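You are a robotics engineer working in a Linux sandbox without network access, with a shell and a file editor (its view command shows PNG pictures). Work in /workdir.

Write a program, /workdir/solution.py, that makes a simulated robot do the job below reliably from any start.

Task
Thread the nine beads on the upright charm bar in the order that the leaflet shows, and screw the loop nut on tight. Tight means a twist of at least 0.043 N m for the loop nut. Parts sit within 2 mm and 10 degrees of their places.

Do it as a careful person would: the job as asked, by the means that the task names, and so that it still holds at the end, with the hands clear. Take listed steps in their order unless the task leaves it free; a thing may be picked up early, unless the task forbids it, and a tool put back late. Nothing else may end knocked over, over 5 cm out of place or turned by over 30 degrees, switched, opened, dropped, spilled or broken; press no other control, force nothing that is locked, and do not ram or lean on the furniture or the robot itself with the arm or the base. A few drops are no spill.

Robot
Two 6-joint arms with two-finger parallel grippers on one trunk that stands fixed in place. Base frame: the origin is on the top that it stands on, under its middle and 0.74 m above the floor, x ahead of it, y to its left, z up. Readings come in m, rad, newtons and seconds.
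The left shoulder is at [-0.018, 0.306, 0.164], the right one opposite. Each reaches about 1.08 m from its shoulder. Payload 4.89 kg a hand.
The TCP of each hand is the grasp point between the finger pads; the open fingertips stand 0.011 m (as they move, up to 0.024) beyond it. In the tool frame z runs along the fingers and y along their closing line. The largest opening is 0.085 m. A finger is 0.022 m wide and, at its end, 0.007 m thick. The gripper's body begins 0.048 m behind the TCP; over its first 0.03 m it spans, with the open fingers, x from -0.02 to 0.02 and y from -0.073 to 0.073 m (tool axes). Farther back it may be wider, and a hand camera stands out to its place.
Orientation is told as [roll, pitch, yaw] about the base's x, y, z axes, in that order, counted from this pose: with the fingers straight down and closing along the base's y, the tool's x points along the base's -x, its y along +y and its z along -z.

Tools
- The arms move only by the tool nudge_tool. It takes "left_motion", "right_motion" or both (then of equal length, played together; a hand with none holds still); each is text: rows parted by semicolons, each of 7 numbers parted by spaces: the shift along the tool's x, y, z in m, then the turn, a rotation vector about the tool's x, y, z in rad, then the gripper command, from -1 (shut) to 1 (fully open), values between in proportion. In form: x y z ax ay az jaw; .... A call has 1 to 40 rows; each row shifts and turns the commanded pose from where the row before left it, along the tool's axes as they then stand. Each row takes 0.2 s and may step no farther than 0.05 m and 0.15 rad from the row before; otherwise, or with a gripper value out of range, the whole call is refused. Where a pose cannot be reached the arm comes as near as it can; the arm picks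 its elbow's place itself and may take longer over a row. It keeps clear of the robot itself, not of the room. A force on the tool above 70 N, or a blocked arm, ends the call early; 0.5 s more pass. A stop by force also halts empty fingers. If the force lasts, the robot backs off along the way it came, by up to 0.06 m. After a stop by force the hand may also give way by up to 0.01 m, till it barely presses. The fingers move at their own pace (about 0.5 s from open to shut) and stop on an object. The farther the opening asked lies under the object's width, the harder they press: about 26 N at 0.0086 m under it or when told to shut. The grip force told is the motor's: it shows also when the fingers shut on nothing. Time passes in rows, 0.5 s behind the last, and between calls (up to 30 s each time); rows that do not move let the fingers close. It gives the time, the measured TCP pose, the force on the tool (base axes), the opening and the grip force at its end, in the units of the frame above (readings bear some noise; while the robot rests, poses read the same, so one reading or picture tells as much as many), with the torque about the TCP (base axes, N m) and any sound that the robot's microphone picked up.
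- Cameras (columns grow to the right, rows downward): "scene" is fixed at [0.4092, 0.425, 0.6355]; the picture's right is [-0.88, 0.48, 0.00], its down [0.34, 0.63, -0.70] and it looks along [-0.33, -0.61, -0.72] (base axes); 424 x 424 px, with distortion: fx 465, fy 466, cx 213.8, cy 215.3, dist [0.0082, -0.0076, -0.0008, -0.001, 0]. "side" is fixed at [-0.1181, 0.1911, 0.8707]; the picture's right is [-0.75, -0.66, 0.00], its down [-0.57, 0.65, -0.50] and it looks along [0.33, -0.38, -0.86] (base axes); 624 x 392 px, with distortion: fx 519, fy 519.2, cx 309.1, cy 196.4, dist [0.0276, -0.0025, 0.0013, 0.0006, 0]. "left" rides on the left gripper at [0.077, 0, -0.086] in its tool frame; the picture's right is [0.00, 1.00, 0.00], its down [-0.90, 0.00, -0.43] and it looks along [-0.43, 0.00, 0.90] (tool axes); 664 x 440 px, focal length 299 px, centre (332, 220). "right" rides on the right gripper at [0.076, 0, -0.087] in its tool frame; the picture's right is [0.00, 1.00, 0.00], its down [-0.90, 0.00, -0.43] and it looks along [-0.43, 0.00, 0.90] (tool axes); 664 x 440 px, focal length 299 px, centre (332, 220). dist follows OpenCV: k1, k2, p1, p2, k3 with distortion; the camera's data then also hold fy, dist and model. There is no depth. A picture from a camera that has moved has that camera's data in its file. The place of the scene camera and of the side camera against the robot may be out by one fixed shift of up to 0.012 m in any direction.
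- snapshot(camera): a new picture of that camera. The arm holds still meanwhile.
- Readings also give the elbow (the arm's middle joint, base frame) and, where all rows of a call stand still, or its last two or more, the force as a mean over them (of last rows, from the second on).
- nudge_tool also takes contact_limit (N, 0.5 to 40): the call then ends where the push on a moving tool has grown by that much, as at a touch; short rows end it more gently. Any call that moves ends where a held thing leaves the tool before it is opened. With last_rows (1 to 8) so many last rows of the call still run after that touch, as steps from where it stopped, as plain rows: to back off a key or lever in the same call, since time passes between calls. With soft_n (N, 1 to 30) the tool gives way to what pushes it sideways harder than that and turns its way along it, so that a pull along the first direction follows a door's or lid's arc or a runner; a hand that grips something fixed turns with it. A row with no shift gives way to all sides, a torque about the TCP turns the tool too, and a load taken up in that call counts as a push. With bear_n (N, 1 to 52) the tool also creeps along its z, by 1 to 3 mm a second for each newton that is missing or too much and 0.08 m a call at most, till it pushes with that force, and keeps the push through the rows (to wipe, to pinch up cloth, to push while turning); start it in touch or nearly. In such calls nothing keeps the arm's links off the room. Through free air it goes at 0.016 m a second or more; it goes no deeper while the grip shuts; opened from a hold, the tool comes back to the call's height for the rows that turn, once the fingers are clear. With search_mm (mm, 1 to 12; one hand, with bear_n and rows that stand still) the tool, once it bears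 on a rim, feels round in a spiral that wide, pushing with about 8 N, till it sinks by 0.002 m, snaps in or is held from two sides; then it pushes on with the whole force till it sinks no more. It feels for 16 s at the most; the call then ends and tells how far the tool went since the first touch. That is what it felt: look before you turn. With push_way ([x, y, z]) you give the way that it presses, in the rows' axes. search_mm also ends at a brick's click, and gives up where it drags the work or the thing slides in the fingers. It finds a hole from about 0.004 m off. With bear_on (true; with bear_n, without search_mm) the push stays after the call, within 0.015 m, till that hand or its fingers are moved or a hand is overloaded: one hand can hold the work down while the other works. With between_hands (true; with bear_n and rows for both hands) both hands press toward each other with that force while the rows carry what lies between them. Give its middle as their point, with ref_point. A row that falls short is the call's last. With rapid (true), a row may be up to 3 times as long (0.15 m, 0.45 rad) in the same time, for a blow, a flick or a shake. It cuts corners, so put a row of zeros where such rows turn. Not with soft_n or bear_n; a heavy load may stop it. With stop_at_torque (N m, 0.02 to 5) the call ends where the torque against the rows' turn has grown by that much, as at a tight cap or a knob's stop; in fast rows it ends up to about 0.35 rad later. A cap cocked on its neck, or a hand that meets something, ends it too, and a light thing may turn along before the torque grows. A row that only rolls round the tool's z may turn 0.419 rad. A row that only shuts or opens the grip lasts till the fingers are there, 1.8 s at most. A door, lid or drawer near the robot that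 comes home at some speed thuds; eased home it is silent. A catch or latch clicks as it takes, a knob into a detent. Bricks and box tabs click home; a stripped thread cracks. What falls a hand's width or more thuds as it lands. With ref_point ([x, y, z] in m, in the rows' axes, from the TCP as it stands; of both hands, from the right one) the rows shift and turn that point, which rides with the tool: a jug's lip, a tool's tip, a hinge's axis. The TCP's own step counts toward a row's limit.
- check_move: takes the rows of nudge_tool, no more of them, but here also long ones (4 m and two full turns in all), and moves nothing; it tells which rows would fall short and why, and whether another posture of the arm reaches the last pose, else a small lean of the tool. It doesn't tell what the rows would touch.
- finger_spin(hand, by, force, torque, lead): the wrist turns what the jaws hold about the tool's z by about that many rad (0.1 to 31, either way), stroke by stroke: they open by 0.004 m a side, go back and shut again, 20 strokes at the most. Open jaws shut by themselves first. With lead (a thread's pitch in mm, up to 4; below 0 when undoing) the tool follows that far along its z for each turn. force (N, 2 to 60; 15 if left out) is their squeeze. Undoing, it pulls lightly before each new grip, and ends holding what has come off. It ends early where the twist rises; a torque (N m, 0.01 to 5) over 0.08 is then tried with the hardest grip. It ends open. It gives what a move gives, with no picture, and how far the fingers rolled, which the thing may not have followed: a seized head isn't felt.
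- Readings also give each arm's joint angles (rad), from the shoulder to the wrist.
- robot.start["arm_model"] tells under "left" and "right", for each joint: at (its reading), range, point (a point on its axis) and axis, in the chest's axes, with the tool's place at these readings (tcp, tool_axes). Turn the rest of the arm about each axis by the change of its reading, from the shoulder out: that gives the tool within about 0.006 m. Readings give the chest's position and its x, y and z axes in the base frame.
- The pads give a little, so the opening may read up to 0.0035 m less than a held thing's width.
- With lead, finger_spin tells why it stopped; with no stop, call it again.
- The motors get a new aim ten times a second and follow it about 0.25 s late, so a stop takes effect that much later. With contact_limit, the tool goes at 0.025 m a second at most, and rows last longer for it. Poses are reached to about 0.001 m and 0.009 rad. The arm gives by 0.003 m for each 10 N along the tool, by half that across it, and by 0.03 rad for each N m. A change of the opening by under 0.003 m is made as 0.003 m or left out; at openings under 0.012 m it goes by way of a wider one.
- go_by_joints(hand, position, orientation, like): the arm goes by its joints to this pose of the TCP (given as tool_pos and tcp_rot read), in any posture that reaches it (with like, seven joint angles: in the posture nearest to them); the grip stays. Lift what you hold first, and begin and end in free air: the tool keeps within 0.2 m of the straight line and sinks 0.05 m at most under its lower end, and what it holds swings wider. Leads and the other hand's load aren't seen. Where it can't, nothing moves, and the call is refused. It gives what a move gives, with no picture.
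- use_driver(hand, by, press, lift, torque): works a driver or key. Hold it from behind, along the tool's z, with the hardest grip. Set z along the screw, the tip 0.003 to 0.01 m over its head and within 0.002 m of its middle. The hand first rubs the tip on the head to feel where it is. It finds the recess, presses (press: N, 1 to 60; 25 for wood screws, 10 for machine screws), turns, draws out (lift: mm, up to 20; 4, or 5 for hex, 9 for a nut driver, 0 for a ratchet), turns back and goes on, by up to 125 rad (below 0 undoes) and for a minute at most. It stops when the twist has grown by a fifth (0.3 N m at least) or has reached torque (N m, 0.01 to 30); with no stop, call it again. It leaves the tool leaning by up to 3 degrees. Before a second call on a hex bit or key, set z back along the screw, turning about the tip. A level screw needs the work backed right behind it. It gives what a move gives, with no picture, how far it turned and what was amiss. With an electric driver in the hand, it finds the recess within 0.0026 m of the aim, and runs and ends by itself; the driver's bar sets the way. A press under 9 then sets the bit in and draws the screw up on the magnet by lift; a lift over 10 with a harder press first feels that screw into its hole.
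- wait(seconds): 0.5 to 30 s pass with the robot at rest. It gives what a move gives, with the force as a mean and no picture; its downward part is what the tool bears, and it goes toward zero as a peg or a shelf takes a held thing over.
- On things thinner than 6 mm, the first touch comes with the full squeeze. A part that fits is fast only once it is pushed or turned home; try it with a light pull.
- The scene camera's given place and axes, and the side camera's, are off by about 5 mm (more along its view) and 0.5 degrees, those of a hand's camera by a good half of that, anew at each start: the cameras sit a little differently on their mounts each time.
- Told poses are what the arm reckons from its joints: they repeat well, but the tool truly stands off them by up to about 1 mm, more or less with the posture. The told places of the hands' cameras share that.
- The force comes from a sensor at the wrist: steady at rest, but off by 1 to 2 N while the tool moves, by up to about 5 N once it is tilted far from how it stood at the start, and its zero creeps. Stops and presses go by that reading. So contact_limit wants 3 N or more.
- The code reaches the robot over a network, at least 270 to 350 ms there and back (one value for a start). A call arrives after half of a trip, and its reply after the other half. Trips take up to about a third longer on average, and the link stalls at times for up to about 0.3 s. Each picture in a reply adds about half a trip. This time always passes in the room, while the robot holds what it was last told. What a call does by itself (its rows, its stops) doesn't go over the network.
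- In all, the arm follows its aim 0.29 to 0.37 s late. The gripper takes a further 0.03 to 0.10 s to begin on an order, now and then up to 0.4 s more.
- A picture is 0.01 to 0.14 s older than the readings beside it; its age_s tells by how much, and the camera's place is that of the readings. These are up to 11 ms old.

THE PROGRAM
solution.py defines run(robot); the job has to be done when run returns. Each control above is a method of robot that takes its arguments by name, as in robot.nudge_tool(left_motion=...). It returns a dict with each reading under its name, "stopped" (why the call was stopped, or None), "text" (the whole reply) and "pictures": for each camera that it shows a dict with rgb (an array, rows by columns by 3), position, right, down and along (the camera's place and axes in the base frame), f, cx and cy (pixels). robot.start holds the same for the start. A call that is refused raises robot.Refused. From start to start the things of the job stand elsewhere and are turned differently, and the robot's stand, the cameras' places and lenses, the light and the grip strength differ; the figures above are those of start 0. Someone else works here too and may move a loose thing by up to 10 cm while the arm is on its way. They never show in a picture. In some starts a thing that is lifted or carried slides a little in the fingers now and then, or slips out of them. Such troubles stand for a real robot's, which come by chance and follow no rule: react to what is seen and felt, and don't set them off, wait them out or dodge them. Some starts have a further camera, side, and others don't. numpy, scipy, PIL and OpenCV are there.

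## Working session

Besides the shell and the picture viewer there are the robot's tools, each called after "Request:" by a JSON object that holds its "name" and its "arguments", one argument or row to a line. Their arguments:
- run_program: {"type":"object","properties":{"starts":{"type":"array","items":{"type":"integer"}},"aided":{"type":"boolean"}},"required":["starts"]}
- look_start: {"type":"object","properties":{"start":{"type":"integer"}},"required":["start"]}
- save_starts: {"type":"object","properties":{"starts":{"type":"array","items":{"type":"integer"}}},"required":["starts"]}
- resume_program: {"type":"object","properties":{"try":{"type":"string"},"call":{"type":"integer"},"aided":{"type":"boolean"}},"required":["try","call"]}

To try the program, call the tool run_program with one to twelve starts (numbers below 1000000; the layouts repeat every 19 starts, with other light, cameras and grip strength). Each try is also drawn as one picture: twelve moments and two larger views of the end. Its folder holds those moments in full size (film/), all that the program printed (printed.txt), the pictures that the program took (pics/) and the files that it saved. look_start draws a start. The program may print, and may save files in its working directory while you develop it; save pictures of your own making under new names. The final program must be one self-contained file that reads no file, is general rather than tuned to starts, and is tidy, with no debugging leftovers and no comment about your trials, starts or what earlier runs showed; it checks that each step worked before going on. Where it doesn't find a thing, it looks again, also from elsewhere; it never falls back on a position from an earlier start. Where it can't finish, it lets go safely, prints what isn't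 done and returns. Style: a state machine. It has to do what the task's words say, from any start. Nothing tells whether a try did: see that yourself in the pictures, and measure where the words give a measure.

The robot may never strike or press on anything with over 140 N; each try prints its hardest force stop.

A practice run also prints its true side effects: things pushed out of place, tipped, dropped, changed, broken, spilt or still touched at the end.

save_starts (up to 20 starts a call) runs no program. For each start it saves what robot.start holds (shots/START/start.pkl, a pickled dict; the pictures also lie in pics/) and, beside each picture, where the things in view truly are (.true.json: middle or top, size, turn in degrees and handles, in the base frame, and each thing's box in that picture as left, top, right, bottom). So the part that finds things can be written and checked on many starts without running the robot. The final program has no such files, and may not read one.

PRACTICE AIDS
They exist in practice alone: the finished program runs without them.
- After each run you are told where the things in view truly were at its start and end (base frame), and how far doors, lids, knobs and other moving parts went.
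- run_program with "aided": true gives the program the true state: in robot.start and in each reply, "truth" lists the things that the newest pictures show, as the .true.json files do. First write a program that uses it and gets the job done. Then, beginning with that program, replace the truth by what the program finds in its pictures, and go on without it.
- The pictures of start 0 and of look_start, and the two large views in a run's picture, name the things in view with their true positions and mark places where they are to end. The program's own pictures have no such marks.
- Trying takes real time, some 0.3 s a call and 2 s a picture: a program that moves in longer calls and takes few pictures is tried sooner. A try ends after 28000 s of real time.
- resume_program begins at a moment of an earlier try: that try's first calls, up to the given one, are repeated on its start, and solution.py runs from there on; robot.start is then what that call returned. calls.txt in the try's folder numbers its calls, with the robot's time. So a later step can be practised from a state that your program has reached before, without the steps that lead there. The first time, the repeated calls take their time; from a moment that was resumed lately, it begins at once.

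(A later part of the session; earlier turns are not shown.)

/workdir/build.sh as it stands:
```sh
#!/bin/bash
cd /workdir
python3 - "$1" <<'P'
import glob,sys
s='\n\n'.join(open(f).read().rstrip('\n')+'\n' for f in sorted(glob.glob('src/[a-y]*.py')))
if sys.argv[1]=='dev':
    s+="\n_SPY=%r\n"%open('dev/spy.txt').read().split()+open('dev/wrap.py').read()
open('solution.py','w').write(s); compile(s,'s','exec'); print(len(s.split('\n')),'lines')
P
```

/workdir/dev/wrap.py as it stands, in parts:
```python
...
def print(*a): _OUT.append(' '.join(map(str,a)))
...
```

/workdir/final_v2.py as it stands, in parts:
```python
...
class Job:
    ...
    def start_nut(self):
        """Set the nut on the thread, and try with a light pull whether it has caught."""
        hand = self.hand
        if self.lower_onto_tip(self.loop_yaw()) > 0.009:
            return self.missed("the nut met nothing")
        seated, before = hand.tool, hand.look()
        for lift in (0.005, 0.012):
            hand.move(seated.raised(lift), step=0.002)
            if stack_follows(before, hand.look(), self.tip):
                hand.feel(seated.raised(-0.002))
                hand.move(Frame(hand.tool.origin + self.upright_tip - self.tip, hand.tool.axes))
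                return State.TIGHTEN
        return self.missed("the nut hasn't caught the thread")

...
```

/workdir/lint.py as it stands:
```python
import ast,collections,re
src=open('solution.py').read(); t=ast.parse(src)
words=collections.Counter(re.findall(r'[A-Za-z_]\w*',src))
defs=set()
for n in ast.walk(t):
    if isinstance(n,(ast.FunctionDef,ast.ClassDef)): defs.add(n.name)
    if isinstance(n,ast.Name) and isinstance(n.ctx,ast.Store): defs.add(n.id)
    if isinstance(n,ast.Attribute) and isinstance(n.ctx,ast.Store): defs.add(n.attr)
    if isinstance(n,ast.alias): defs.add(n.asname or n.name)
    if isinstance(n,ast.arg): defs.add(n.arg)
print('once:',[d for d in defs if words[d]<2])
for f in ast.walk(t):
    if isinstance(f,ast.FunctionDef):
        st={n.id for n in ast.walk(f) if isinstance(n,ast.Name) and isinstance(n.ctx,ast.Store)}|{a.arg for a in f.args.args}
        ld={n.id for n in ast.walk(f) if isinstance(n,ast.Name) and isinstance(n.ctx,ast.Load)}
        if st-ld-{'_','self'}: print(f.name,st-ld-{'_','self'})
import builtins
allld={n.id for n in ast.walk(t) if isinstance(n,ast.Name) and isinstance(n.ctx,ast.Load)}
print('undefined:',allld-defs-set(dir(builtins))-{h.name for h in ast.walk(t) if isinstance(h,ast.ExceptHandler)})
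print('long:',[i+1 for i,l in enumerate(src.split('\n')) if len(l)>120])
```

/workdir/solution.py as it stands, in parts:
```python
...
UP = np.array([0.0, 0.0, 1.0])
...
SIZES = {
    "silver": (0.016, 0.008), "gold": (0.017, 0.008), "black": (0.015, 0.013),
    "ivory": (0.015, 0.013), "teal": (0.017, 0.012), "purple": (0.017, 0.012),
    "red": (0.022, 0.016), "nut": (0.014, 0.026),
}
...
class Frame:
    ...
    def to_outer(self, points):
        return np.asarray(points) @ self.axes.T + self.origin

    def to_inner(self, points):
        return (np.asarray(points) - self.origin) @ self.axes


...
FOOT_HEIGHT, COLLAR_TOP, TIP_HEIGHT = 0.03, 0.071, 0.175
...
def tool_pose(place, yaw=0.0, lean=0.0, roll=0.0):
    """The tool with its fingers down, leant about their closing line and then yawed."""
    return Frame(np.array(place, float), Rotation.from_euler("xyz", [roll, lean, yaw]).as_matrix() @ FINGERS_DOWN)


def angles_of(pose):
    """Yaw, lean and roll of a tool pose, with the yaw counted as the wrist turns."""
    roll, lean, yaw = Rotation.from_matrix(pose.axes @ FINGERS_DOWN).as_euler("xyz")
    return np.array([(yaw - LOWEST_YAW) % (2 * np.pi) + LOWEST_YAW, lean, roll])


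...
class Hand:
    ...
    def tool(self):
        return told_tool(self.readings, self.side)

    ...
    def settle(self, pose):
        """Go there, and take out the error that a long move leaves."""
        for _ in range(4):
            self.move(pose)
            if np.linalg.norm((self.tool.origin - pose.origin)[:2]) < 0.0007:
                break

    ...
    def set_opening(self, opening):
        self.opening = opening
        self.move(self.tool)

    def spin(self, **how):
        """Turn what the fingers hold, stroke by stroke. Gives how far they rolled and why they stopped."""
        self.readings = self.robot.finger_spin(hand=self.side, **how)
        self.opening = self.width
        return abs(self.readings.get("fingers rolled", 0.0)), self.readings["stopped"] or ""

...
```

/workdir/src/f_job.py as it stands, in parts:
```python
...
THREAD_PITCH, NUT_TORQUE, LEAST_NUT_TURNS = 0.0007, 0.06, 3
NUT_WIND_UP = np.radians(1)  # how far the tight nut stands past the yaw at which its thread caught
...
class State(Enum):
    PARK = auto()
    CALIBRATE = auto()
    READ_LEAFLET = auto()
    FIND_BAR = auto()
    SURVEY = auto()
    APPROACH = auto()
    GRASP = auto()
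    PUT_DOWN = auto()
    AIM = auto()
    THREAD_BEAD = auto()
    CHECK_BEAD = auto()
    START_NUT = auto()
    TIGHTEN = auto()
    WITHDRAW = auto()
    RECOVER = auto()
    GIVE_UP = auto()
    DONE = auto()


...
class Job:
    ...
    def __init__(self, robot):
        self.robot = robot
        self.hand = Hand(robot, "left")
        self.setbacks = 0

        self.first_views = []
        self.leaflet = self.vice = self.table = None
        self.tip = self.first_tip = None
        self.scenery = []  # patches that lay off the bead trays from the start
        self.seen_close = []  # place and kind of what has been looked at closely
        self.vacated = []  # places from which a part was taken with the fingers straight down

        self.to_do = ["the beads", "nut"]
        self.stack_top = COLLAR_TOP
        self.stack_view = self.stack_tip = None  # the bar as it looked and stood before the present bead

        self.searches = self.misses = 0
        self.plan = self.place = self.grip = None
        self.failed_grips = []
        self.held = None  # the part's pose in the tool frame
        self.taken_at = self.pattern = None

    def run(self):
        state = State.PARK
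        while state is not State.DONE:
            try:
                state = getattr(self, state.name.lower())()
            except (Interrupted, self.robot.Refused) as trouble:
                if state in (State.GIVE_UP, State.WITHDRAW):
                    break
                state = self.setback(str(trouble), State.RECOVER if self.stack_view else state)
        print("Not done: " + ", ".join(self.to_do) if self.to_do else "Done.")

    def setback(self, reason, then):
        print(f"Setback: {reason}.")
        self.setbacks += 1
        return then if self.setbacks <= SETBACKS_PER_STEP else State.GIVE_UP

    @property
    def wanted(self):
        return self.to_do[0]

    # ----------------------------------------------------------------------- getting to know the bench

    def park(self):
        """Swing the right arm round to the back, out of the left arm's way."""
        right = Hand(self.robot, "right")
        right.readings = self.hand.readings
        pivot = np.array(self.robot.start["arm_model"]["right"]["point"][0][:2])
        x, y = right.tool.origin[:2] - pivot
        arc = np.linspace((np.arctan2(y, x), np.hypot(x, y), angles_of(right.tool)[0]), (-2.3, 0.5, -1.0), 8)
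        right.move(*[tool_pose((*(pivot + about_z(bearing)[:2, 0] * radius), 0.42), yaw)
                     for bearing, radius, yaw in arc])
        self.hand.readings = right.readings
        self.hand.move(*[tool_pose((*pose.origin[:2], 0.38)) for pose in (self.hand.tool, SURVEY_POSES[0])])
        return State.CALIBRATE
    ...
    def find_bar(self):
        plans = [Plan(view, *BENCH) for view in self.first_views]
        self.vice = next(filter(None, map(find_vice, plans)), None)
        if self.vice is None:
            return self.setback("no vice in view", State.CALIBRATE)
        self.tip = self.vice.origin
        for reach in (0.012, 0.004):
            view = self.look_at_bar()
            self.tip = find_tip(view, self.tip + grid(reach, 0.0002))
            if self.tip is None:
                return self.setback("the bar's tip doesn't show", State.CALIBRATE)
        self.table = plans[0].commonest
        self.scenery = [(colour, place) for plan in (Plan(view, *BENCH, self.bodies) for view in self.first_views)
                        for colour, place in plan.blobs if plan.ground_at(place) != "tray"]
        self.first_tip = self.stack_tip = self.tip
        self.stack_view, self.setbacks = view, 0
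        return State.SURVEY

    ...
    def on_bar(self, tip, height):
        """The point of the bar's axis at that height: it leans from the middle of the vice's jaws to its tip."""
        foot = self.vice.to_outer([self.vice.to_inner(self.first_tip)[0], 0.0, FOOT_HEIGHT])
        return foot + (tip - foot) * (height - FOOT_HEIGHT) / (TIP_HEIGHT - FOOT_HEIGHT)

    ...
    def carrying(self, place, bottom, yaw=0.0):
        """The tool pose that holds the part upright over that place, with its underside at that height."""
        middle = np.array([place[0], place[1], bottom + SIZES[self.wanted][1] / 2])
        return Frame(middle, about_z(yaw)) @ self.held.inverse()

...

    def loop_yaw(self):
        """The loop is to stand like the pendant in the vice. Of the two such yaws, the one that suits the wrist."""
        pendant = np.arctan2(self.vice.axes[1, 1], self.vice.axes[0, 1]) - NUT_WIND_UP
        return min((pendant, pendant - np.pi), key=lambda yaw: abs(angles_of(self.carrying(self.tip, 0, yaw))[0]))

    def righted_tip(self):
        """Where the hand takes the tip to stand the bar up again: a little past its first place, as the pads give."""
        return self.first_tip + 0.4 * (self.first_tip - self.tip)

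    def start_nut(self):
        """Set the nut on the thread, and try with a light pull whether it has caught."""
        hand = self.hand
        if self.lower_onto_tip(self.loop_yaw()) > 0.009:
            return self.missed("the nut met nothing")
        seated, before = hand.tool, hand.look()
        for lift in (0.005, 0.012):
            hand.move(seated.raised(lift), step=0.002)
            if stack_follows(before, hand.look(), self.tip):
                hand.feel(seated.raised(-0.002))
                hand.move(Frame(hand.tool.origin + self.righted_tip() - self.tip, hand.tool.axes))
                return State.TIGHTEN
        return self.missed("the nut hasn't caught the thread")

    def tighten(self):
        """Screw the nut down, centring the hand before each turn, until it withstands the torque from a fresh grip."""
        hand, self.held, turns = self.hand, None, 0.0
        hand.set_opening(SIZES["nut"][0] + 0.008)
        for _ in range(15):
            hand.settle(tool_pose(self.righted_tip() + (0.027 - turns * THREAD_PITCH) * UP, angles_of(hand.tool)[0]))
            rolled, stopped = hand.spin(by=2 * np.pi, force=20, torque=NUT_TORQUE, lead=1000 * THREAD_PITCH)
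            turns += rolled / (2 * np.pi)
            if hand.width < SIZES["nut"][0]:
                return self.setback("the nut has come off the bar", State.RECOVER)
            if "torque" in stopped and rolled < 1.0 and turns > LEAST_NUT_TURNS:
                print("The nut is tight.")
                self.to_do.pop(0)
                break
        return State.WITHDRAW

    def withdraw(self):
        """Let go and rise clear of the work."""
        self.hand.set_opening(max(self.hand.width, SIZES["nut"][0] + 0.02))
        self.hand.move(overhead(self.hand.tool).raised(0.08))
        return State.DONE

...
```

Request:
{"name": "run_program", "arguments": {
  "starts": [600,601,602,603,604,605,606,607,608,609]
}}

```text
start 600: the program ran to its end; ended at 642 s after 286 calls; force stops 0; side effects: none; picture: runs/027_start600/film.png
truly, at the start (base frame, m): ribbed bead middle [0.287, 0.053, 0.008], turned -100.0 degrees; barrel bead middle [0.175, -0.258, 0.011], turned -112.0 degrees; ring bead middle [0.328, -0.003, 0.008], turned -100.0 degrees; barrel bead middle [0.24, -0.232, 0.01], turned -112.0 degrees; drum bead middle [0.238, 0.062, 0.012], turned -100.0 degrees; barrel bead middle [0.229, 0.015, 0.01], turned -100.0 degrees; ring bead middle [0.222, -0.276, 0.008], turned -112.0 degrees; barrel bead middle [0.286, -0.251, 0.011], turned -112.0 degrees; ribbed bead middle [0.268, -0.295, 0.008], turned -112.0 degrees; loop nut middle [0.193, -0.213, 0.017], turned -87.0 degrees; charm leaflet middle [0.533, -0.141, 0.133], turned -82.0 degrees; charm bar middle [0.26, -0.092, 0.094], turned -90.0 degrees; spare bead middle [0.336, 0.045, 0.011], turned -100.0 degrees; spare bead middle [0.278, 0.006, 0.01], turned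 -100.0 degrees; bead tray middle [0.283, 0.03, 0.005], turned -100.0 degrees; square stone middle [0.325, 0.185, 0.01], turned -117.0 degrees
truly, at the end (base frame, m): ribbed bead middle [0.26, -0.092, 0.075], turned -100.0 degrees; barrel bead middle [0.26, -0.093, 0.154], turned -97.0 degrees; ring bead middle [0.26, -0.091, 0.096], turned -102.0 degrees; barrel bead middle [0.26, -0.092, 0.106], turned -82.0 degrees; drum bead middle [0.26, -0.092, 0.119], turned -86.0 degrees; barrel bead middle [0.26, -0.093, 0.133], turned -86.0 degrees; ring bead middle [0.26, -0.093, 0.143], turned -127.0 degrees; barrel bead middle [0.26, -0.092, 0.085], turned -75.0 degrees; ribbed bead middle [0.26, -0.093, 0.164], turned -75.0 degrees; loop nut middle [0.26, -0.094, 0.183], turned -89.0 degrees; charm bar middle [0.26, -0.092, 0.094], turned -89.0 degrees; spare bead middle [0.278, 0.006, 0.01], turned -100.0 degrees; bead tray middle [0.283, 0.03, 0.005], turned -100.0 degrees; spare bead middle [0.336, 0.045, 0.011], turned -100.0 degrees; bead tray middle [0.231, -0.254, 0.005], turned -112.0 degrees; charm leaflet middle [0.533, -0.141, 0.133], turned -82.0 degrees
The leaflet shows: silver, black, gold, teal, red, teal, gold, black, silver
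The silver bead is on the bar.
The black bead is on the bar.
The gold bead is on the bar.
Setback: the bead didn't go over the bar's tip.
The teal bead is on the bar.
The red bead is on the bar.
The teal bead is on the bar.
The gold bead is on the bar.
The black bead is on the bar.
Setback: that is ivory, not silver.
Setback: that is nut, not silver.
The silver bead is on the bar.
The nut is tight.
Done.

start 601: the program ran to its end; ended at 616 s after 258 calls; force stops 0; side effects: none; picture: runs/027_start601/film.png
truly, at the start (base frame, m): ribbed bead middle [0.193, 0.111, 0.008], turned -86.0 degrees; barrel bead middle [0.189, -0.203, 0.011], turned -103.0 degrees; ring bead middle [0.247, 0.067, 0.008], turned -86.0 degrees; barrel bead middle [0.248, -0.168, 0.01], turned -103.0 degrees; drum bead middle [0.143, 0.107, 0.012], turned -86.0 degrees; barrel bead middle [0.147, 0.059, 0.01], turned -86.0 degrees; ring bead middle [0.238, -0.214, 0.008], turned -103.0 degrees; barrel bead middle [0.297, -0.179, 0.011], turned -103.0 degrees; ribbed bead middle [0.286, -0.225, 0.008], turned -103.0 degrees; loop nut middle [0.199, -0.157, 0.017], turned -78.0 degrees; charm leaflet middle [0.522, -0.063, 0.133], turned -79.0 degrees; collar leaflet middle [0.509, 0.445, 0.133], turned -90.0 degrees; square stone middle [0.325, 0.235, 0.01], turned -117.0 degrees; bead tray middle [0.243, -0.191, 0.005], turned -103.0 degrees; spare stone middle [0.328, 0.286, 0.01], turned -70.0 degrees; charm bar middle [0.26, -0.042, 0.094], turned -90.0 degrees
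truly, at the end (base frame, m): ribbed bead middle [0.26, -0.042, 0.075], turned -83.0 degrees; barrel bead middle [0.26, -0.043, 0.154], turned -132.0 degrees; ring bead middle [0.26, -0.043, 0.143], turned -55.0 degrees; barrel bead middle [0.26, -0.042, 0.106], turned -99.0 degrees; drum bead middle [0.26, -0.043, 0.119], turned -85.0 degrees; barrel bead middle [0.26, -0.043, 0.133], turned -72.0 degrees; ring bead middle [0.26, -0.042, 0.096], turned -130.0 degrees; barrel bead middle [0.259, -0.041, 0.085], turned -124.0 degrees; ribbed bead middle [0.26, -0.043, 0.164], turned -71.0 degrees; loop nut middle [0.26, -0.043, 0.183], turned -90.0 degrees; charm bar middle [0.26, -0.042, 0.094], turned -89.0 degrees; spare bead middle [0.197, 0.063, 0.01], turned -86.0 degrees; spare bead middle [0.243, 0.115, 0.011], turned -86.0 degrees; bead tray middle [0.195, 0.087, 0.005], turned -86.0 degrees; bead tray middle [0.243, -0.191, 0.005], turned -103.0 degrees; charm leaflet middle [0.522, -0.063, 0.133], turned -79.0 degrees
The leaflet shows: silver, black, gold, teal, red, teal, gold, black, silver
Setback: that is ivory, not silver.
The silver bead is on the bar.
The black bead is on the bar.
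The gold bead is on the bar.
The teal bead is on the bar.
The red bead is on the bar.
Setback: the teal part isn't where it was seen.
The teal bead is on the bar.
The gold bead is on the bar.
The black bead is on the bar.
Setback: that is nut, not silver.
The silver bead is on the bar.
The nut is tight.
Done.

start 602: the program ran to its end; ended at 598 s after 245 calls; force stops 0; side effects: none; picture: runs/027_start602/film.png
truly, at the start (base frame, m): ribbed bead middle [0.198, 0.027, 0.008], turned -95.0 degrees; barrel bead middle [0.218, -0.329, 0.011], turned -101.0 degrees; ring bead middle [0.244, -0.026, 0.008], turned -95.0 degrees; barrel bead middle [0.276, -0.292, 0.01], turned -101.0 degrees; drum bead middle [0.148, 0.031, 0.012], turned -95.0 degrees; barrel bead middle [0.144, -0.017, 0.01], turned -95.0 degrees; ring bead middle [0.267, -0.339, 0.008], turned -101.0 degrees; barrel bead middle [0.325, -0.301, 0.011], turned -101.0 degrees; ribbed bead middle [0.316, -0.348, 0.008], turned -101.0 degrees; loop nut middle [0.227, -0.282, 0.017], turned -76.0 degrees; charm bar middle [0.31, -0.142, 0.094], turned -90.0 degrees; charm leaflet middle [0.562, -0.246, 0.133], turned -101.0 degrees; square stone middle [0.375, 0.135, 0.01], turned -117.0 degrees; drop stone middle [0.326, 0.136, 0.01], turned -66.0 degrees; spare stone middle [0.378, 0.186, 0.01], turned -70.0 degrees; spare bead middle [0.248, 0.022, 0.011], turned -95.0 degrees
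truly, at the end (base frame, m): ribbed bead middle [0.309, -0.141, 0.075], turned -98.0 degrees; barrel bead middle [0.309, -0.145, 0.154], turned -172.0 degrees; ring bead middle [0.31, -0.142, 0.096], turned -96.0 degrees; barrel bead middle [0.309, -0.144, 0.133], turned -99.0 degrees; drum bead middle [0.309, -0.144, 0.119], turned -63.0 degrees; barrel bead middle [0.309, -0.143, 0.105], turned -96.0 degrees; ring bead middle [0.309, -0.145, 0.143], turned -113.0 degrees; barrel bead middle [0.309, -0.142, 0.085], turned -72.0 degrees; ribbed bead middle [0.309, -0.146, 0.164], turned -80.0 degrees; loop nut middle [0.309, -0.146, 0.183], turned -95.0 degrees; charm bar middle [0.309, -0.142, 0.094], turned -90.0 degrees; spare bead middle [0.194, -0.021, 0.01], turned -95.0 degrees; spare bead middle [0.248, 0.022, 0.011], turned -95.0 degrees; charm leaflet middle [0.562, -0.246, 0.133], turned -101.0 degrees; bead tray middle [0.272, -0.316, 0.005], turned -101.0 degrees; bead tray middle [0.196, 0.003, 0.005], turned -95.0 degrees
The leaflet shows: silver, black, gold, teal, red, teal, gold, black, silver
The silver bead is on the bar.
The black bead is on the bar.
The gold bead is on the bar.
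The teal bead is on the bar.
The red bead is on the bar.
The teal bead is on the bar.
The gold bead is on the bar.
The black bead is on the bar.
Setback: that is ivory, not silver.
Setback: that is nut, not silver.
The silver bead is on the bar.
The nut is tight.
Done.

start 603: the program ran to its end; ended at 602 s after 271 calls; force stops 0; side effects: none; picture: runs/027_start603/film.png
truly, at the start (base frame, m): ribbed bead middle [0.307, 0.11, 0.008], turned -78.0 degrees; barrel bead middle [0.146, -0.191, 0.011], turned -95.0 degrees; ring bead middle [0.366, 0.073, 0.008], turned -78.0 degrees; barrel bead middle [0.2, -0.148, 0.01], turned -95.0 degrees; drum bead middle [0.258, 0.099, 0.012], turned -78.0 degrees; barrel bead middle [0.268, 0.052, 0.01], turned -78.0 degrees; ring bead middle [0.196, -0.196, 0.008], turned -95.0 degrees; barrel bead middle [0.25, -0.153, 0.011], turned -95.0 degrees; ribbed bead middle [0.246, -0.2, 0.008], turned -95.0 degrees; loop nut middle [0.151, -0.143, 0.017], turned -70.0 degrees; charm leaflet middle [0.582, -0.121, 0.133], turned -99.0 degrees; spare bead middle [0.356, 0.12, 0.011], turned -78.0 degrees; square stone middle [0.375, 0.235, 0.01], turned -117.0 degrees; spare stone middle [0.378, 0.286, 0.01], turned -70.0 degrees; collar leaflet middle [0.559, 0.445, 0.133], turned -90.0 degrees; drop stone middle [0.326, 0.236, 0.01], turned -66.0 degrees
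truly, at the end (base frame, m): ribbed bead middle [0.31, -0.041, 0.075], turned -144.0 degrees; barrel bead middle [0.31, -0.043, 0.154], turned -165.0 degrees; ring bead middle [0.31, -0.043, 0.143], turned -78.0 degrees; barrel bead middle [0.31, -0.042, 0.106], turned -98.0 degrees; drum bead middle [0.31, -0.042, 0.119], turned -93.0 degrees; barrel bead middle [0.31, -0.043, 0.133], turned -62.0 degrees; ring bead middle [0.31, -0.042, 0.096], turned -99.0 degrees; barrel bead middle [0.31, -0.042, 0.085], turned -121.0 degrees; ribbed bead middle [0.31, -0.044, 0.164], turned -75.0 degrees; loop nut middle [0.31, -0.043, 0.183], turned -89.0 degrees; charm bar middle [0.31, -0.042, 0.094], turned -90.0 degrees; spare bead middle [0.317, 0.062, 0.01], turned -78.0 degrees; bead tray middle [0.312, 0.086, 0.005], turned -78.0 degrees; spare bead middle [0.356, 0.12, 0.011], turned -78.0 degrees; bead tray middle [0.198, -0.172, 0.005], turned -95.0 degrees; charm leaflet middle [0.582, -0.121, 0.133], turned -99.0 degrees
The leaflet shows: silver, black, gold, teal, red, teal, gold, black, silver
Setback: that is ivory, not silver.
Setback: that is nut, not silver.
Setback: the fingers came down on something.
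Setback: the silver part isn't where it was seen.
The silver bead is on the bar.
The black bead is on the bar.
The gold bead is on the bar.
The teal bead is on the bar.
The red bead is on the bar.
The teal bead is on the bar.
The gold bead is on the bar.
The black bead is on the bar.
The silver bead is on the bar.
The nut is tight.
Done.

start 604: the program ran to its end; ended at 579 s after 257 calls; force stops 0; side effects: none; picture: runs/027_start604/film.png
truly, at the start (base frame, m): ribbed bead middle [0.26, 0.12, 0.008], turned -96.0 degrees; barrel bead middle [0.168, -0.2, 0.011], turned -91.0 degrees; ring bead middle [0.305, 0.067, 0.008], turned -96.0 degrees; barrel bead middle [0.219, -0.153, 0.01], turned -91.0 degrees; drum bead middle [0.21, 0.125, 0.012], turned -96.0 degrees; barrel bead middle [0.205, 0.078, 0.01], turned -96.0 degrees; ring bead middle [0.218, -0.201, 0.008], turned -91.0 degrees; barrel bead middle [0.269, -0.154, 0.011], turned -91.0 degrees; ribbed bead middle [0.268, -0.202, 0.008], turned -91.0 degrees; loop nut middle [0.169, -0.152, 0.017], turned -66.0 degrees; charm leaflet middle [0.547, -0.099, 0.133], turned -88.0 degrees; spare bead middle [0.31, 0.115, 0.011], turned -96.0 degrees; square stone middle [0.325, 0.235, 0.01], turned -117.0 degrees; collar leaflet middle [0.509, 0.445, 0.133], turned -90.0 degrees; spare stone middle [0.328, 0.286, 0.01], turned -70.0 degrees; drop stone middle [0.276, 0.236, 0.01], turned -66.0 degrees
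truly, at the end (base frame, m): ribbed bead middle [0.26, -0.041, 0.075], turned -125.0 degrees; barrel bead middle [0.26, -0.042, 0.154], turned -92.0 degrees; ring bead middle [0.26, -0.042, 0.096], turned -100.0 degrees; barrel bead middle [0.26, -0.042, 0.106], turned -57.0 degrees; drum bead middle [0.26, -0.042, 0.119], turned -21.0 degrees; barrel bead middle [0.26, -0.042, 0.133], turned -81.0 degrees; ring bead middle [0.26, -0.042, 0.143], turned -93.0 degrees; barrel bead middle [0.26, -0.042, 0.085], turned -93.0 degrees; ribbed bead middle [0.26, -0.042, 0.164], turned -61.0 degrees; loop nut middle [0.26, -0.043, 0.183], turned -92.0 degrees; charm bar middle [0.26, -0.041, 0.094], turned -90.0 degrees; spare bead middle [0.255, 0.072, 0.01], turned -96.0 degrees; bead tray middle [0.257, 0.096, 0.005], turned -96.0 degrees; bead tray middle [0.218, -0.177, 0.005], turned -91.0 degrees; spare bead middle [0.31, 0.115, 0.011], turned -96.0 degrees; charm leaflet middle [0.547, -0.099, 0.133], turned -88.0 degrees
The leaflet shows: silver, black, gold, teal, red, teal, gold, black, silver
Setback: that is ivory, not silver.
The silver bead is on the bar.
The black bead is on the bar.
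Setback: the gold part isn't where it was seen.
The gold bead is on the bar.
The teal bead is on the bar.
The red bead is on the bar.
The teal bead is on the bar.
The gold bead is on the bar.
The black bead is on the bar.
Setback: that is nut, not silver.
The silver bead is on the bar.
The nut is tight.
Done.

start 605: the program ran to its end; ended at 617 s after 263 calls; force stops 0; side effects: none; picture: runs/027_start605/film.png
truly, at the start (base frame, m): ribbed bead middle [0.189, 0.106, 0.008], turned -78.0 degrees; barrel bead middle [0.17, -0.229, 0.011], turned -84.0 degrees; ring bead middle [0.248, 0.069, 0.008], turned -78.0 degrees; barrel bead middle [0.215, -0.176, 0.01], turned -84.0 degrees; drum bead middle [0.141, 0.095, 0.012], turned -78.0 degrees; barrel bead middle [0.15, 0.048, 0.01], turned -78.0 degrees; ring bead middle [0.219, -0.224, 0.008], turned -84.0 degrees; barrel bead middle [0.265, -0.171, 0.011], turned -84.0 degrees; ribbed bead middle [0.269, -0.219, 0.008], turned -84.0 degrees; loop nut middle [0.165, -0.181, 0.017], turned -59.0 degrees; charm leaflet middle [0.496, -0.096, 0.133], turned -87.0 degrees; charm bar middle [0.26, -0.042, 0.094], turned -90.0 degrees; square stone middle [0.325, 0.235, 0.01], turned -117.0 degrees; spare bead middle [0.238, 0.116, 0.011], turned -78.0 degrees
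truly, at the end (base frame, m): ribbed bead middle [0.26, -0.042, 0.075], turned -53.0 degrees; barrel bead middle [0.26, -0.043, 0.154], turned -99.0 degrees; ring bead middle [0.261, -0.043, 0.143], turned -78.0 degrees; barrel bead middle [0.26, -0.042, 0.106], turned -79.0 degrees; drum bead middle [0.26, -0.042, 0.119], turned -48.0 degrees; barrel bead middle [0.261, -0.042, 0.133], turned -78.0 degrees; ring bead middle [0.26, -0.042, 0.096], turned -126.0 degrees; barrel bead middle [0.26, -0.042, 0.085], turned -78.0 degrees; ribbed bead middle [0.261, -0.043, 0.164], turned -84.0 degrees; loop nut middle [0.26, -0.043, 0.183], turned -90.0 degrees; charm bar middle [0.26, -0.042, 0.094], turned -90.0 degrees; spare bead middle [0.199, 0.059, 0.01], turned -78.0 degrees; charm leaflet middle [0.496, -0.096, 0.133], turned -87.0 degrees; bead tray middle [0.194, 0.082, 0.005], turned -78.0 degrees; spare bead middle [0.238, 0.116, 0.011], turned -78.0 degrees; bead tray middle [0.217, -0.2, 0.005], turned -84.0 degrees
The leaflet shows: silver, black, gold, teal, red, teal, gold, black, silver
Setback: that is ivory, not silver.
The silver bead is on the bar.
The black bead is on the bar.
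The gold bead is on the bar.
Setback: the teal part isn't between the fingers.
The teal bead is on the bar.
The red bead is on the bar.
The teal bead is on the bar.
The gold bead is on the bar.
The black bead is on the bar.
Setback: that is nut, not silver.
The silver bead is on the bar.
The nut is tight.
Done.

start 606: the program ran to its end; ended at 582 s after 257 calls; force stops 0; side effects: none; picture: runs/027_start606/film.png
truly, at the start (base frame, m): ribbed bead middle [0.231, 0.115, 0.008], turned -73.0 degrees; barrel bead middle [0.206, -0.242, 0.011], turned -68.0 degrees; ring bead middle [0.293, 0.084, 0.008], turned -73.0 degrees; barrel bead middle [0.234, -0.178, 0.01], turned -68.0 degrees; drum bead middle [0.183, 0.1, 0.012], turned -73.0 degrees; barrel bead middle [0.197, 0.055, 0.01], turned -73.0 degrees; ring bead middle [0.252, -0.223, 0.008], turned -68.0 degrees; barrel bead middle [0.28, -0.159, 0.011], turned -68.0 degrees; ribbed bead middle [0.298, -0.204, 0.008], turned -68.0 degrees; loop nut middle [0.187, -0.197, 0.017], turned -43.0 degrees; charm leaflet middle [0.521, -0.108, 0.133], turned -98.0 degrees; collar leaflet middle [0.509, 0.445, 0.133], turned -90.0 degrees; square stone middle [0.325, 0.235, 0.01], turned -117.0 degrees; spare stone middle [0.328, 0.286, 0.01], turned -70.0 degrees; spare bead middle [0.278, 0.13, 0.011], turned -73.0 degrees; drop stone middle [0.276, 0.236, 0.01], turned -66.0 degrees
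truly, at the end (base frame, m): ribbed bead middle [0.26, -0.041, 0.075], turned -102.0 degrees; barrel bead middle [0.26, -0.044, 0.154], turned -70.0 degrees; ring bead middle [0.26, -0.043, 0.143], turned -71.0 degrees; barrel bead middle [0.26, -0.042, 0.106], turned -67.0 degrees; drum bead middle [0.26, -0.042, 0.119], turned -41.0 degrees; barrel bead middle [0.26, -0.043, 0.133], turned -56.0 degrees; ring bead middle [0.26, -0.042, 0.096], turned -54.0 degrees; barrel bead middle [0.261, -0.042, 0.085], turned -31.0 degrees; ribbed bead middle [0.26, -0.044, 0.164], turned -45.0 degrees; loop nut middle [0.26, -0.045, 0.183], turned -84.0 degrees; charm bar middle [0.26, -0.042, 0.094], turned -89.0 degrees; spare bead middle [0.245, 0.07, 0.01], turned -73.0 degrees; bead tray middle [0.238, 0.092, 0.005], turned -73.0 degrees; spare bead middle [0.278, 0.13, 0.011], turned -73.0 degrees; bead tray middle [0.243, -0.201, 0.005], turned -68.0 degrees; charm leaflet middle [0.521, -0.108, 0.133], turned -98.0 degrees
The leaflet shows: silver, black, gold, teal, red, teal, gold, black, silver
Setback: that is nut, not silver.
Setback: that is ivory, not silver.
The silver bead is on the bar.
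The black bead is on the bar.
The gold bead is on the bar.
The teal bead is on the bar.
The red bead is on the bar.
The teal bead is on the bar.
The gold bead is on the bar.
The black bead is on the bar.
The silver bead is on the bar.
The nut is tight.
Done.

start 607: the program ran to its end; ended at 589 s after 250 calls; force stops 0; side effects: none; picture: runs/027_start607/film.png
truly, at the start (base frame, m): ribbed bead middle [0.214, 0.121, 0.008], turned -85.0 degrees; barrel bead middle [0.236, -0.205, 0.011], turned -89.0 degrees; ring bead middle [0.268, 0.078, 0.008], turned -85.0 degrees; barrel bead middle [0.284, -0.156, 0.01], turned -89.0 degrees; drum bead middle [0.165, 0.117, 0.012], turned -85.0 degrees; barrel bead middle [0.169, 0.069, 0.01], turned -85.0 degrees; ring bead middle [0.286, -0.204, 0.008], turned -89.0 degrees; barrel bead middle [0.334, -0.154, 0.011], turned -89.0 degrees; ribbed bead middle [0.336, -0.202, 0.008], turned -89.0 degrees; loop nut middle [0.234, -0.157, 0.017], turned -64.0 degrees; charm leaflet middle [0.533, -0.134, 0.133], turned -83.0 degrees; square stone middle [0.325, 0.235, 0.01], turned -117.0 degrees; collar leaflet middle [0.509, 0.445, 0.133], turned -90.0 degrees; spare stone middle [0.328, 0.286, 0.01], turned -70.0 degrees; spare bead middle [0.264, 0.125, 0.011], turned -85.0 degrees; drop stone middle [0.276, 0.236, 0.01], turned -66.0 degrees
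truly, at the end (base frame, m): ribbed bead middle [0.26, -0.041, 0.075], turned -38.0 degrees; barrel bead middle [0.26, -0.042, 0.154], turned -88.0 degrees; ring bead middle [0.26, -0.042, 0.143], turned -84.0 degrees; barrel bead middle [0.26, -0.042, 0.106], turned -86.0 degrees; drum bead middle [0.26, -0.042, 0.119], turned -39.0 degrees; barrel bead middle [0.26, -0.042, 0.133], turned -84.0 degrees; ring bead middle [0.26, -0.042, 0.096], turned -88.0 degrees; barrel bead middle [0.26, -0.041, 0.085], turned -38.0 degrees; ribbed bead middle [0.26, -0.043, 0.164], turned -57.0 degrees; loop nut middle [0.26, -0.042, 0.183], turned -89.0 degrees; charm bar middle [0.26, -0.041, 0.094], turned -89.0 degrees; spare bead middle [0.219, 0.073, 0.01], turned -85.0 degrees; bead tray middle [0.285, -0.18, 0.005], turned -89.0 degrees; bead tray middle [0.217, 0.097, 0.005], turned -85.0 degrees; spare bead middle [0.264, 0.125, 0.011], turned -85.0 degrees; charm leaflet middle [0.533, -0.134, 0.133], turned -83.0 degrees
The leaflet shows: silver, black, gold, teal, red, teal, gold, black, silver
Setback: that is ivory, not silver.
Setback: that is nut, not silver.
The silver bead is on the bar.
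The black bead is on the bar.
The gold bead is on the bar.
The teal bead is on the bar.
The red bead is on the bar.
The teal bead is on the bar.
The gold bead is on the bar.
The black bead is on the bar.
The silver bead is on the bar.
The nut is tight.
Done.

start 608: the program ran to its end; ended at 676 s after 332 calls; force stops 0; side effects: none; picture: runs/027_start608/film.png
truly, at the start (base frame, m): ribbed bead middle [0.235, 0.038, 0.008], turned -92.0 degrees; barrel bead middle [0.122, -0.305, 0.011], turned -89.0 degrees; ring bead middle [0.283, -0.012, 0.008], turned -92.0 degrees; barrel bead middle [0.171, -0.256, 0.01], turned -89.0 degrees; drum bead middle [0.185, 0.04, 0.012], turned -92.0 degrees; barrel bead middle [0.183, -0.008, 0.01], turned -92.0 degrees; ring bead middle [0.172, -0.304, 0.008], turned -89.0 degrees; barrel bead middle [0.221, -0.255, 0.011], turned -89.0 degrees; ribbed bead middle [0.222, -0.303, 0.008], turned -89.0 degrees; loop nut middle [0.121, -0.257, 0.017], turned -64.0 degrees; charm leaflet middle [0.488, -0.127, 0.133], turned -91.0 degrees; charm bar middle [0.26, -0.142, 0.094], turned -90.0 degrees; spare bead middle [0.285, 0.036, 0.011], turned -92.0 degrees; square stone middle [0.325, 0.135, 0.01], turned -117.0 degrees; spare bead middle [0.233, -0.01, 0.01], turned -92.0 degrees; bead tray middle [0.234, 0.014, 0.005], turned -92.0 degrees
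truly, at the end (base frame, m): ribbed bead middle [0.26, -0.142, 0.075], turned -95.0 degrees; barrel bead middle [0.259, -0.145, 0.154], turned 148.0 degrees; ring bead middle [0.259, -0.143, 0.096], turned -93.0 degrees; barrel bead middle [0.259, -0.144, 0.133], turned -146.0 degrees; drum bead middle [0.259, -0.144, 0.119], turned -76.0 degrees; barrel bead middle [0.26, -0.143, 0.105], turned -93.0 degrees; ring bead middle [0.259, -0.145, 0.143], turned -74.0 degrees; barrel bead middle [0.259, -0.142, 0.085], turned -168.0 degrees; ribbed bead middle [0.259, -0.145, 0.164], turned -42.0 degrees; loop nut middle [0.259, -0.146, 0.183], turned -92.0 degrees; charm bar middle [0.26, -0.142, 0.094], turned -90.0 degrees; charm leaflet middle [0.488, -0.127, 0.133], turned -91.0 degrees; spare bead middle [0.233, -0.011, 0.01], turned -92.0 degrees; bead tray middle [0.234, 0.013, 0.005], turned -92.0 degrees; spare bead middle [0.285, 0.035, 0.011], turned -92.0 degrees; bead tray middle [0.172, -0.281, 0.005], turned -89.0 degrees
The leaflet shows: silver, black, gold, teal, red, teal, gold, black, silver
Setback: that is ivory, not silver.
The silver bead is on the bar.
The black bead is on the bar.
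The gold bead is on the bar.
The teal bead is on the bar.
The red bead is on the bar.
The teal bead is on the bar.
The gold bead is on the bar.
Setback: the bead didn't go over the bar's tip.
The black bead is on the bar.
Setback: that is nut, not silver.
The silver bead is on the bar.
The nut is tight.
Done.

start 609: the program ran to its end; ended at 594 s after 264 calls; force stops 0; side effects: none; picture: runs/027_start609/film.png
truly, at the start (base frame, m): ribbed bead middle [0.272, 0.077, 0.008], turned -79.0 degrees; barrel bead middle [0.157, -0.239, 0.011], turned -111.0 degrees; ring bead middle [0.331, 0.04, 0.008], turned -79.0 degrees; barrel bead middle [0.221, -0.211, 0.01], turned -111.0 degrees; drum bead middle [0.223, 0.067, 0.012], turned -79.0 degrees; barrel bead middle [0.233, 0.02, 0.01], turned -79.0 degrees; ring bead middle [0.204, -0.256, 0.008], turned -111.0 degrees; barrel bead middle [0.267, -0.229, 0.011], turned -111.0 degrees; ribbed bead middle [0.25, -0.274, 0.008], turned -111.0 degrees; loop nut middle [0.174, -0.194, 0.017], turned -86.0 degrees; charm leaflet middle [0.525, -0.103, 0.133], turned -90.0 degrees; charm bar middle [0.31, -0.092, 0.094], turned -90.0 degrees; spare bead middle [0.321, 0.087, 0.011], turned -79.0 degrees; square stone middle [0.375, 0.185, 0.01], turned -117.0 degrees; spare bead middle [0.282, 0.03, 0.01], turned -79.0 degrees; spare stone middle [0.378, 0.236, 0.01], turned -70.0 degrees
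truly, at the end (base frame, m): ribbed bead middle [0.309, -0.091, 0.075], turned -77.0 degrees; barrel bead middle [0.309, -0.092, 0.154], turned -137.0 degrees; ring bead middle [0.31, -0.092, 0.143], turned -75.0 degrees; barrel bead middle [0.309, -0.091, 0.106], turned -96.0 degrees; drum bead middle [0.309, -0.092, 0.119], turned -46.0 degrees; barrel bead middle [0.31, -0.092, 0.133], turned -75.0 degrees; ring bead middle [0.309, -0.091, 0.096], turned 174.0 degrees; barrel bead middle [0.31, -0.091, 0.085], turned -122.0 degrees; ribbed bead middle [0.309, -0.092, 0.164], turned -72.0 degrees; loop nut middle [0.31, -0.092, 0.183], turned -88.0 degrees; charm bar middle [0.31, -0.091, 0.094], turned -88.0 degrees; charm leaflet middle [0.525, -0.103, 0.133], turned -90.0 degrees; spare bead middle [0.282, 0.03, 0.01], turned -79.0 degrees; bead tray middle [0.277, 0.053, 0.005], turned -79.0 degrees; spare bead middle [0.322, 0.087, 0.011], turned -79.0 degrees; bead tray middle [0.212, -0.234, 0.005], turned -111.0 degrees
The leaflet shows: silver, black, gold, teal, red, teal, gold, black, silver
Setback: that is ivory, not silver.
The silver bead is on the bar.
The black bead is on the bar.
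The gold bead is on the bar.
The teal bead is on the bar.
The red bead is on the bar.
The teal bead is on the bar.
The gold bead is on the bar.
The black bead is on the bar.
Setback: that is nut, not silver.
The silver bead is on the bar.
The nut is tight.
Done.
```

```bash
cd /workdir; ls runs/027_start602 runs/027_start602/film; python3 - <<'P'
import cv2
im=cv2.imread('/workdir/runs/027_start602/film.png'); print(im.shape)
cv2.imwrite('/workdir/view/b11.png',cv2.resize(im[600:],None,fx=1.4,fy=1.4,interpolation=cv2.INTER_CUBIC))
P
cat shots/*/pics/*scene.true.json 2>/dev/null | head -c 1500
```

```text
runs/027_start602:
calls.txt
film
film.png
pics
printed.txt
solution.py

runs/027_start602/film:
00_0s.png
01_25s.png
02_58s.png
03_80s.png
04_104s.png
05_132s.png
06_178s.png
07_225s.png
08_282s.png
09_348s.png
10_488s.png
11_598s.png
(1000, 1280, 3)
{"time_s": 0.0, "things": [{"name": "ribbed bead", "centre": [0.235, 0.038, 0.008], "size": [0.016, 0.016, 0.008], "yaw": -92.0, "tilt": 0, "foot_top_z": [0.004, 0.012], "box": [192, 297, 202, 307]}, {"name": "barrel bead", "centre": [0.122, -0.305, 0.011], "size": [0.015, 0.015, 0.013], "yaw": -89.0, "tilt": 0, "foot_top_z": [0.004, 0.017], "box": [167, 155, 174, 164]}, {"name": "ring bead", "centre": [0.283, -0.012, 0.008], "size": [0.017, 0.017, 0.008], "yaw": -92.0, "tilt": 0, "foot_top_z": [0.004, 0.012], "box": [151, 286, 162, 297]}, {"name": "barrel bead", "centre": [0.171, -0.256, 0.01], "size": [0.017, 0.017, 0.012], "yaw": -89.0, "tilt": 0, "foot_top_z": [0.004, 0.016], "box": [154, 176, 163, 185]}, {"name": "drum bead", "centre": [0.185, 0.04, 0.012], "size": [0.022, 0.022, 0.016], "yaw": -92.0, "tilt": 0, "foot_top_z": [0.004, 0.02], "box": [218, 281, 232, 297]}, {"name": "barrel bead", "centre": [0.183, -0.008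, 0.01], "size": [0.017, 0.017, 0.012], "yaw": -92.0, "tilt": 0, "foot_top_z": [0.004, 0.016], "box": [206, 263, 216, 275]}, {"name": "ring bead", "centre": [0.172, -0.304, 0.008], "size": [0.017, 0.017, 0.008], "yaw": -89.0, "tilt": 0, "foot_top_z": [0.004, 0.012], "box": [145, 164, 153, 172]}, {"name": "barrel bead", "centre": [0.221, -0.255, 0.011], "size": [0.015, 0.015, 0.013], "yaw": -89.0, "tilt": 0, "foot_top_z": [0.004, 0.017], "box": [132, 184, 139, 193]}, {"name": "ribbed bead", "centre": [0.222, -0.303, 0.008], "size": [0.016, 0.016, 0.008], "yaw
```

View /workdir/view/b11.png

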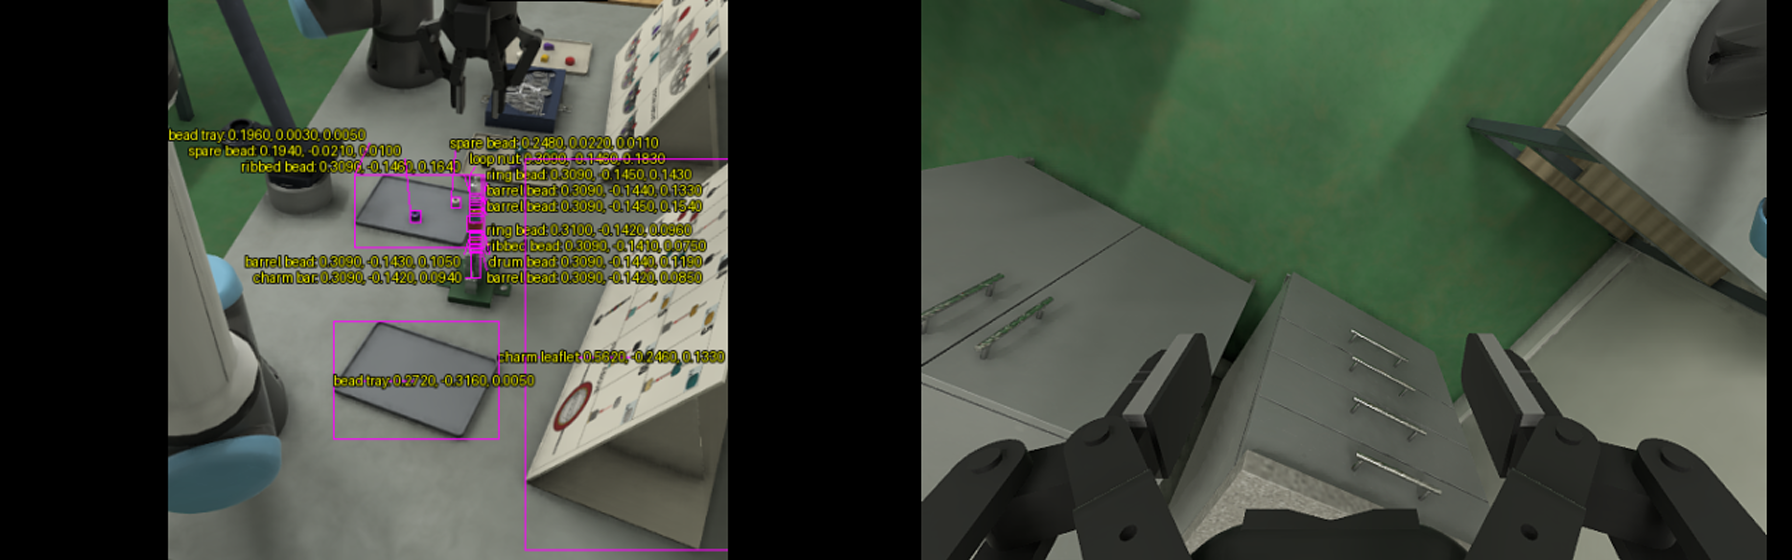

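```bash
cd /workdir; python3 - <<'P'
p='src/f_job.py'; s=open(p).read()
def rep(a,b):
    global s
    assert s.count(a)==1,(s.count(a),a)
    s=s.replace(a,b)
rep('''    TIGHTEN = auto()
''','''    TIGHTEN = auto()
    STRAIGHTEN = auto()
''')
rep('''        self.tip = self.first_tip = None
''','''        self.foot = self.tip = self.upright_tip = None  # of the bar
''')
rep('''        self.taken_at = self.pattern = None
''','''        self.taken_at = self.pattern = None
        self.nut_turns = 0.0
''')
rep('''                state = self.setback(str(trouble), State.RECOVER if self.stack_view else state)
''','''                handling = State.SURVEY.value <= state.value <= State.START_NUT.value
                state = self.setback(str(trouble), State.RECOVER if handling else state)
''')
rep('''        self.first_tip = self.stack_tip = self.tip
        self.stack_view, self.setbacks = view, 0
''','''        self.foot = self.vice.to_outer([self.vice.to_inner(self.tip)[0], 0.0, FOOT_HEIGHT])
        self.upright_tip = np.append((self.foot + self.tip)[:2] / 2, TIP_HEIGHT)
        self.stack_view, self.stack_tip, self.setbacks = view, self.tip, 0
''')
rep('''        foot = self.vice.to_outer([self.vice.to_inner(self.first_tip)[0], 0.0, FOOT_HEIGHT])
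        return foot + (tip - foot) * (height''','''        return self.foot + (tip - self.foot) * (height''')
a=s.index('    def loop_yaw'); b=s.index('    def start_nut')
s=s[:a]+'''    @property
    def vice_yaw(self):
        return np.arctan2(self.vice.axes[1, 0], self.vice.axes[0, 0])

    def loop_yaw(self):
        """The loop is to stand like the pendant in the vice. Of the two such yaws, the one that suits the wrist."""
        yaws = self.vice_yaw + np.array([0.5, -0.5]) * np.pi - NUT_WIND_UP
        return min(yaws, key=lambda yaw: abs(angles_of(self.carrying(self.tip, 0, yaw))[0]))

'''+s[b:]
rep('''hand.tool.origin + self.righted_tip() - self.tip, hand.tool.axes))
''','''hand.tool.origin + self.upright_tip - self.tip, hand.tool.axes))
                self.held, self.nut_turns = None, 0.0
''')
a=s.index('    def tighten'); b=s.index('    def withdraw')
s=s[:a]+'''    def round_nut(self, yaw):
        """The tool pose with the fingers round the nut on the upright bar."""
        return tool_pose(self.upright_tip + (0.027 - self.nut_turns * THREAD_PITCH) * UP, yaw)

    def tighten(self):
        """Screw the nut down, centring the hand before each turn, until it withstands the torque from a fresh grip."""
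        hand = self.hand
        hand.set_opening(SIZES["nut"][0] + 0.008)
        for _ in range(15):
            hand.settle(self.round_nut(angles_of(hand.tool)[0]))
            rolled, stopped = hand.spin(by=2 * np.pi, force=20, torque=NUT_TORQUE, lead=1000 * THREAD_PITCH)
            self.nut_turns += rolled / (2 * np.pi)
            if hand.width < SIZES["nut"][0]:
                return self.setback("the nut has come off the bar", State.RECOVER)
            if "torque" in stopped and rolled < 1.0 and self.nut_turns > LEAST_NUT_TURNS:
                print("The nut is tight.")
                self.to_do.pop(0)
                return State.STRAIGHTEN
        return State.WITHDRAW

    def straighten(self):
        """Stand the bar up again: closing along the vice's jaws, the fingers centre the nut without gripping it."""
        self.hand.set_opening(SIZES["nut"][0] + 0.016)
        self.hand.settle(self.round_nut(self.vice_yaw))
        self.hand.set_opening(SIZES["nut"][0] + 0.001)
        return State.WITHDRAW

'''+s[b:]
open(p,'w').write(s)
P
./build.sh final; python3 lint.py; grep -n "first_tip\|righted" solution.py; ./build.sh dev
```

```text
1146 lines
once: ['recover', 'tighten', 'approach', 'start_nut', 'straighten', 'withdraw', 'park', 'grasp', 'put_down', 'read_leaflet', '__matmul__', 'check_bead', 'thread_bead', 'survey', 'give_up', 'find_bar', 'calibrate']
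undefined: set()
long: []
1191 lines
```

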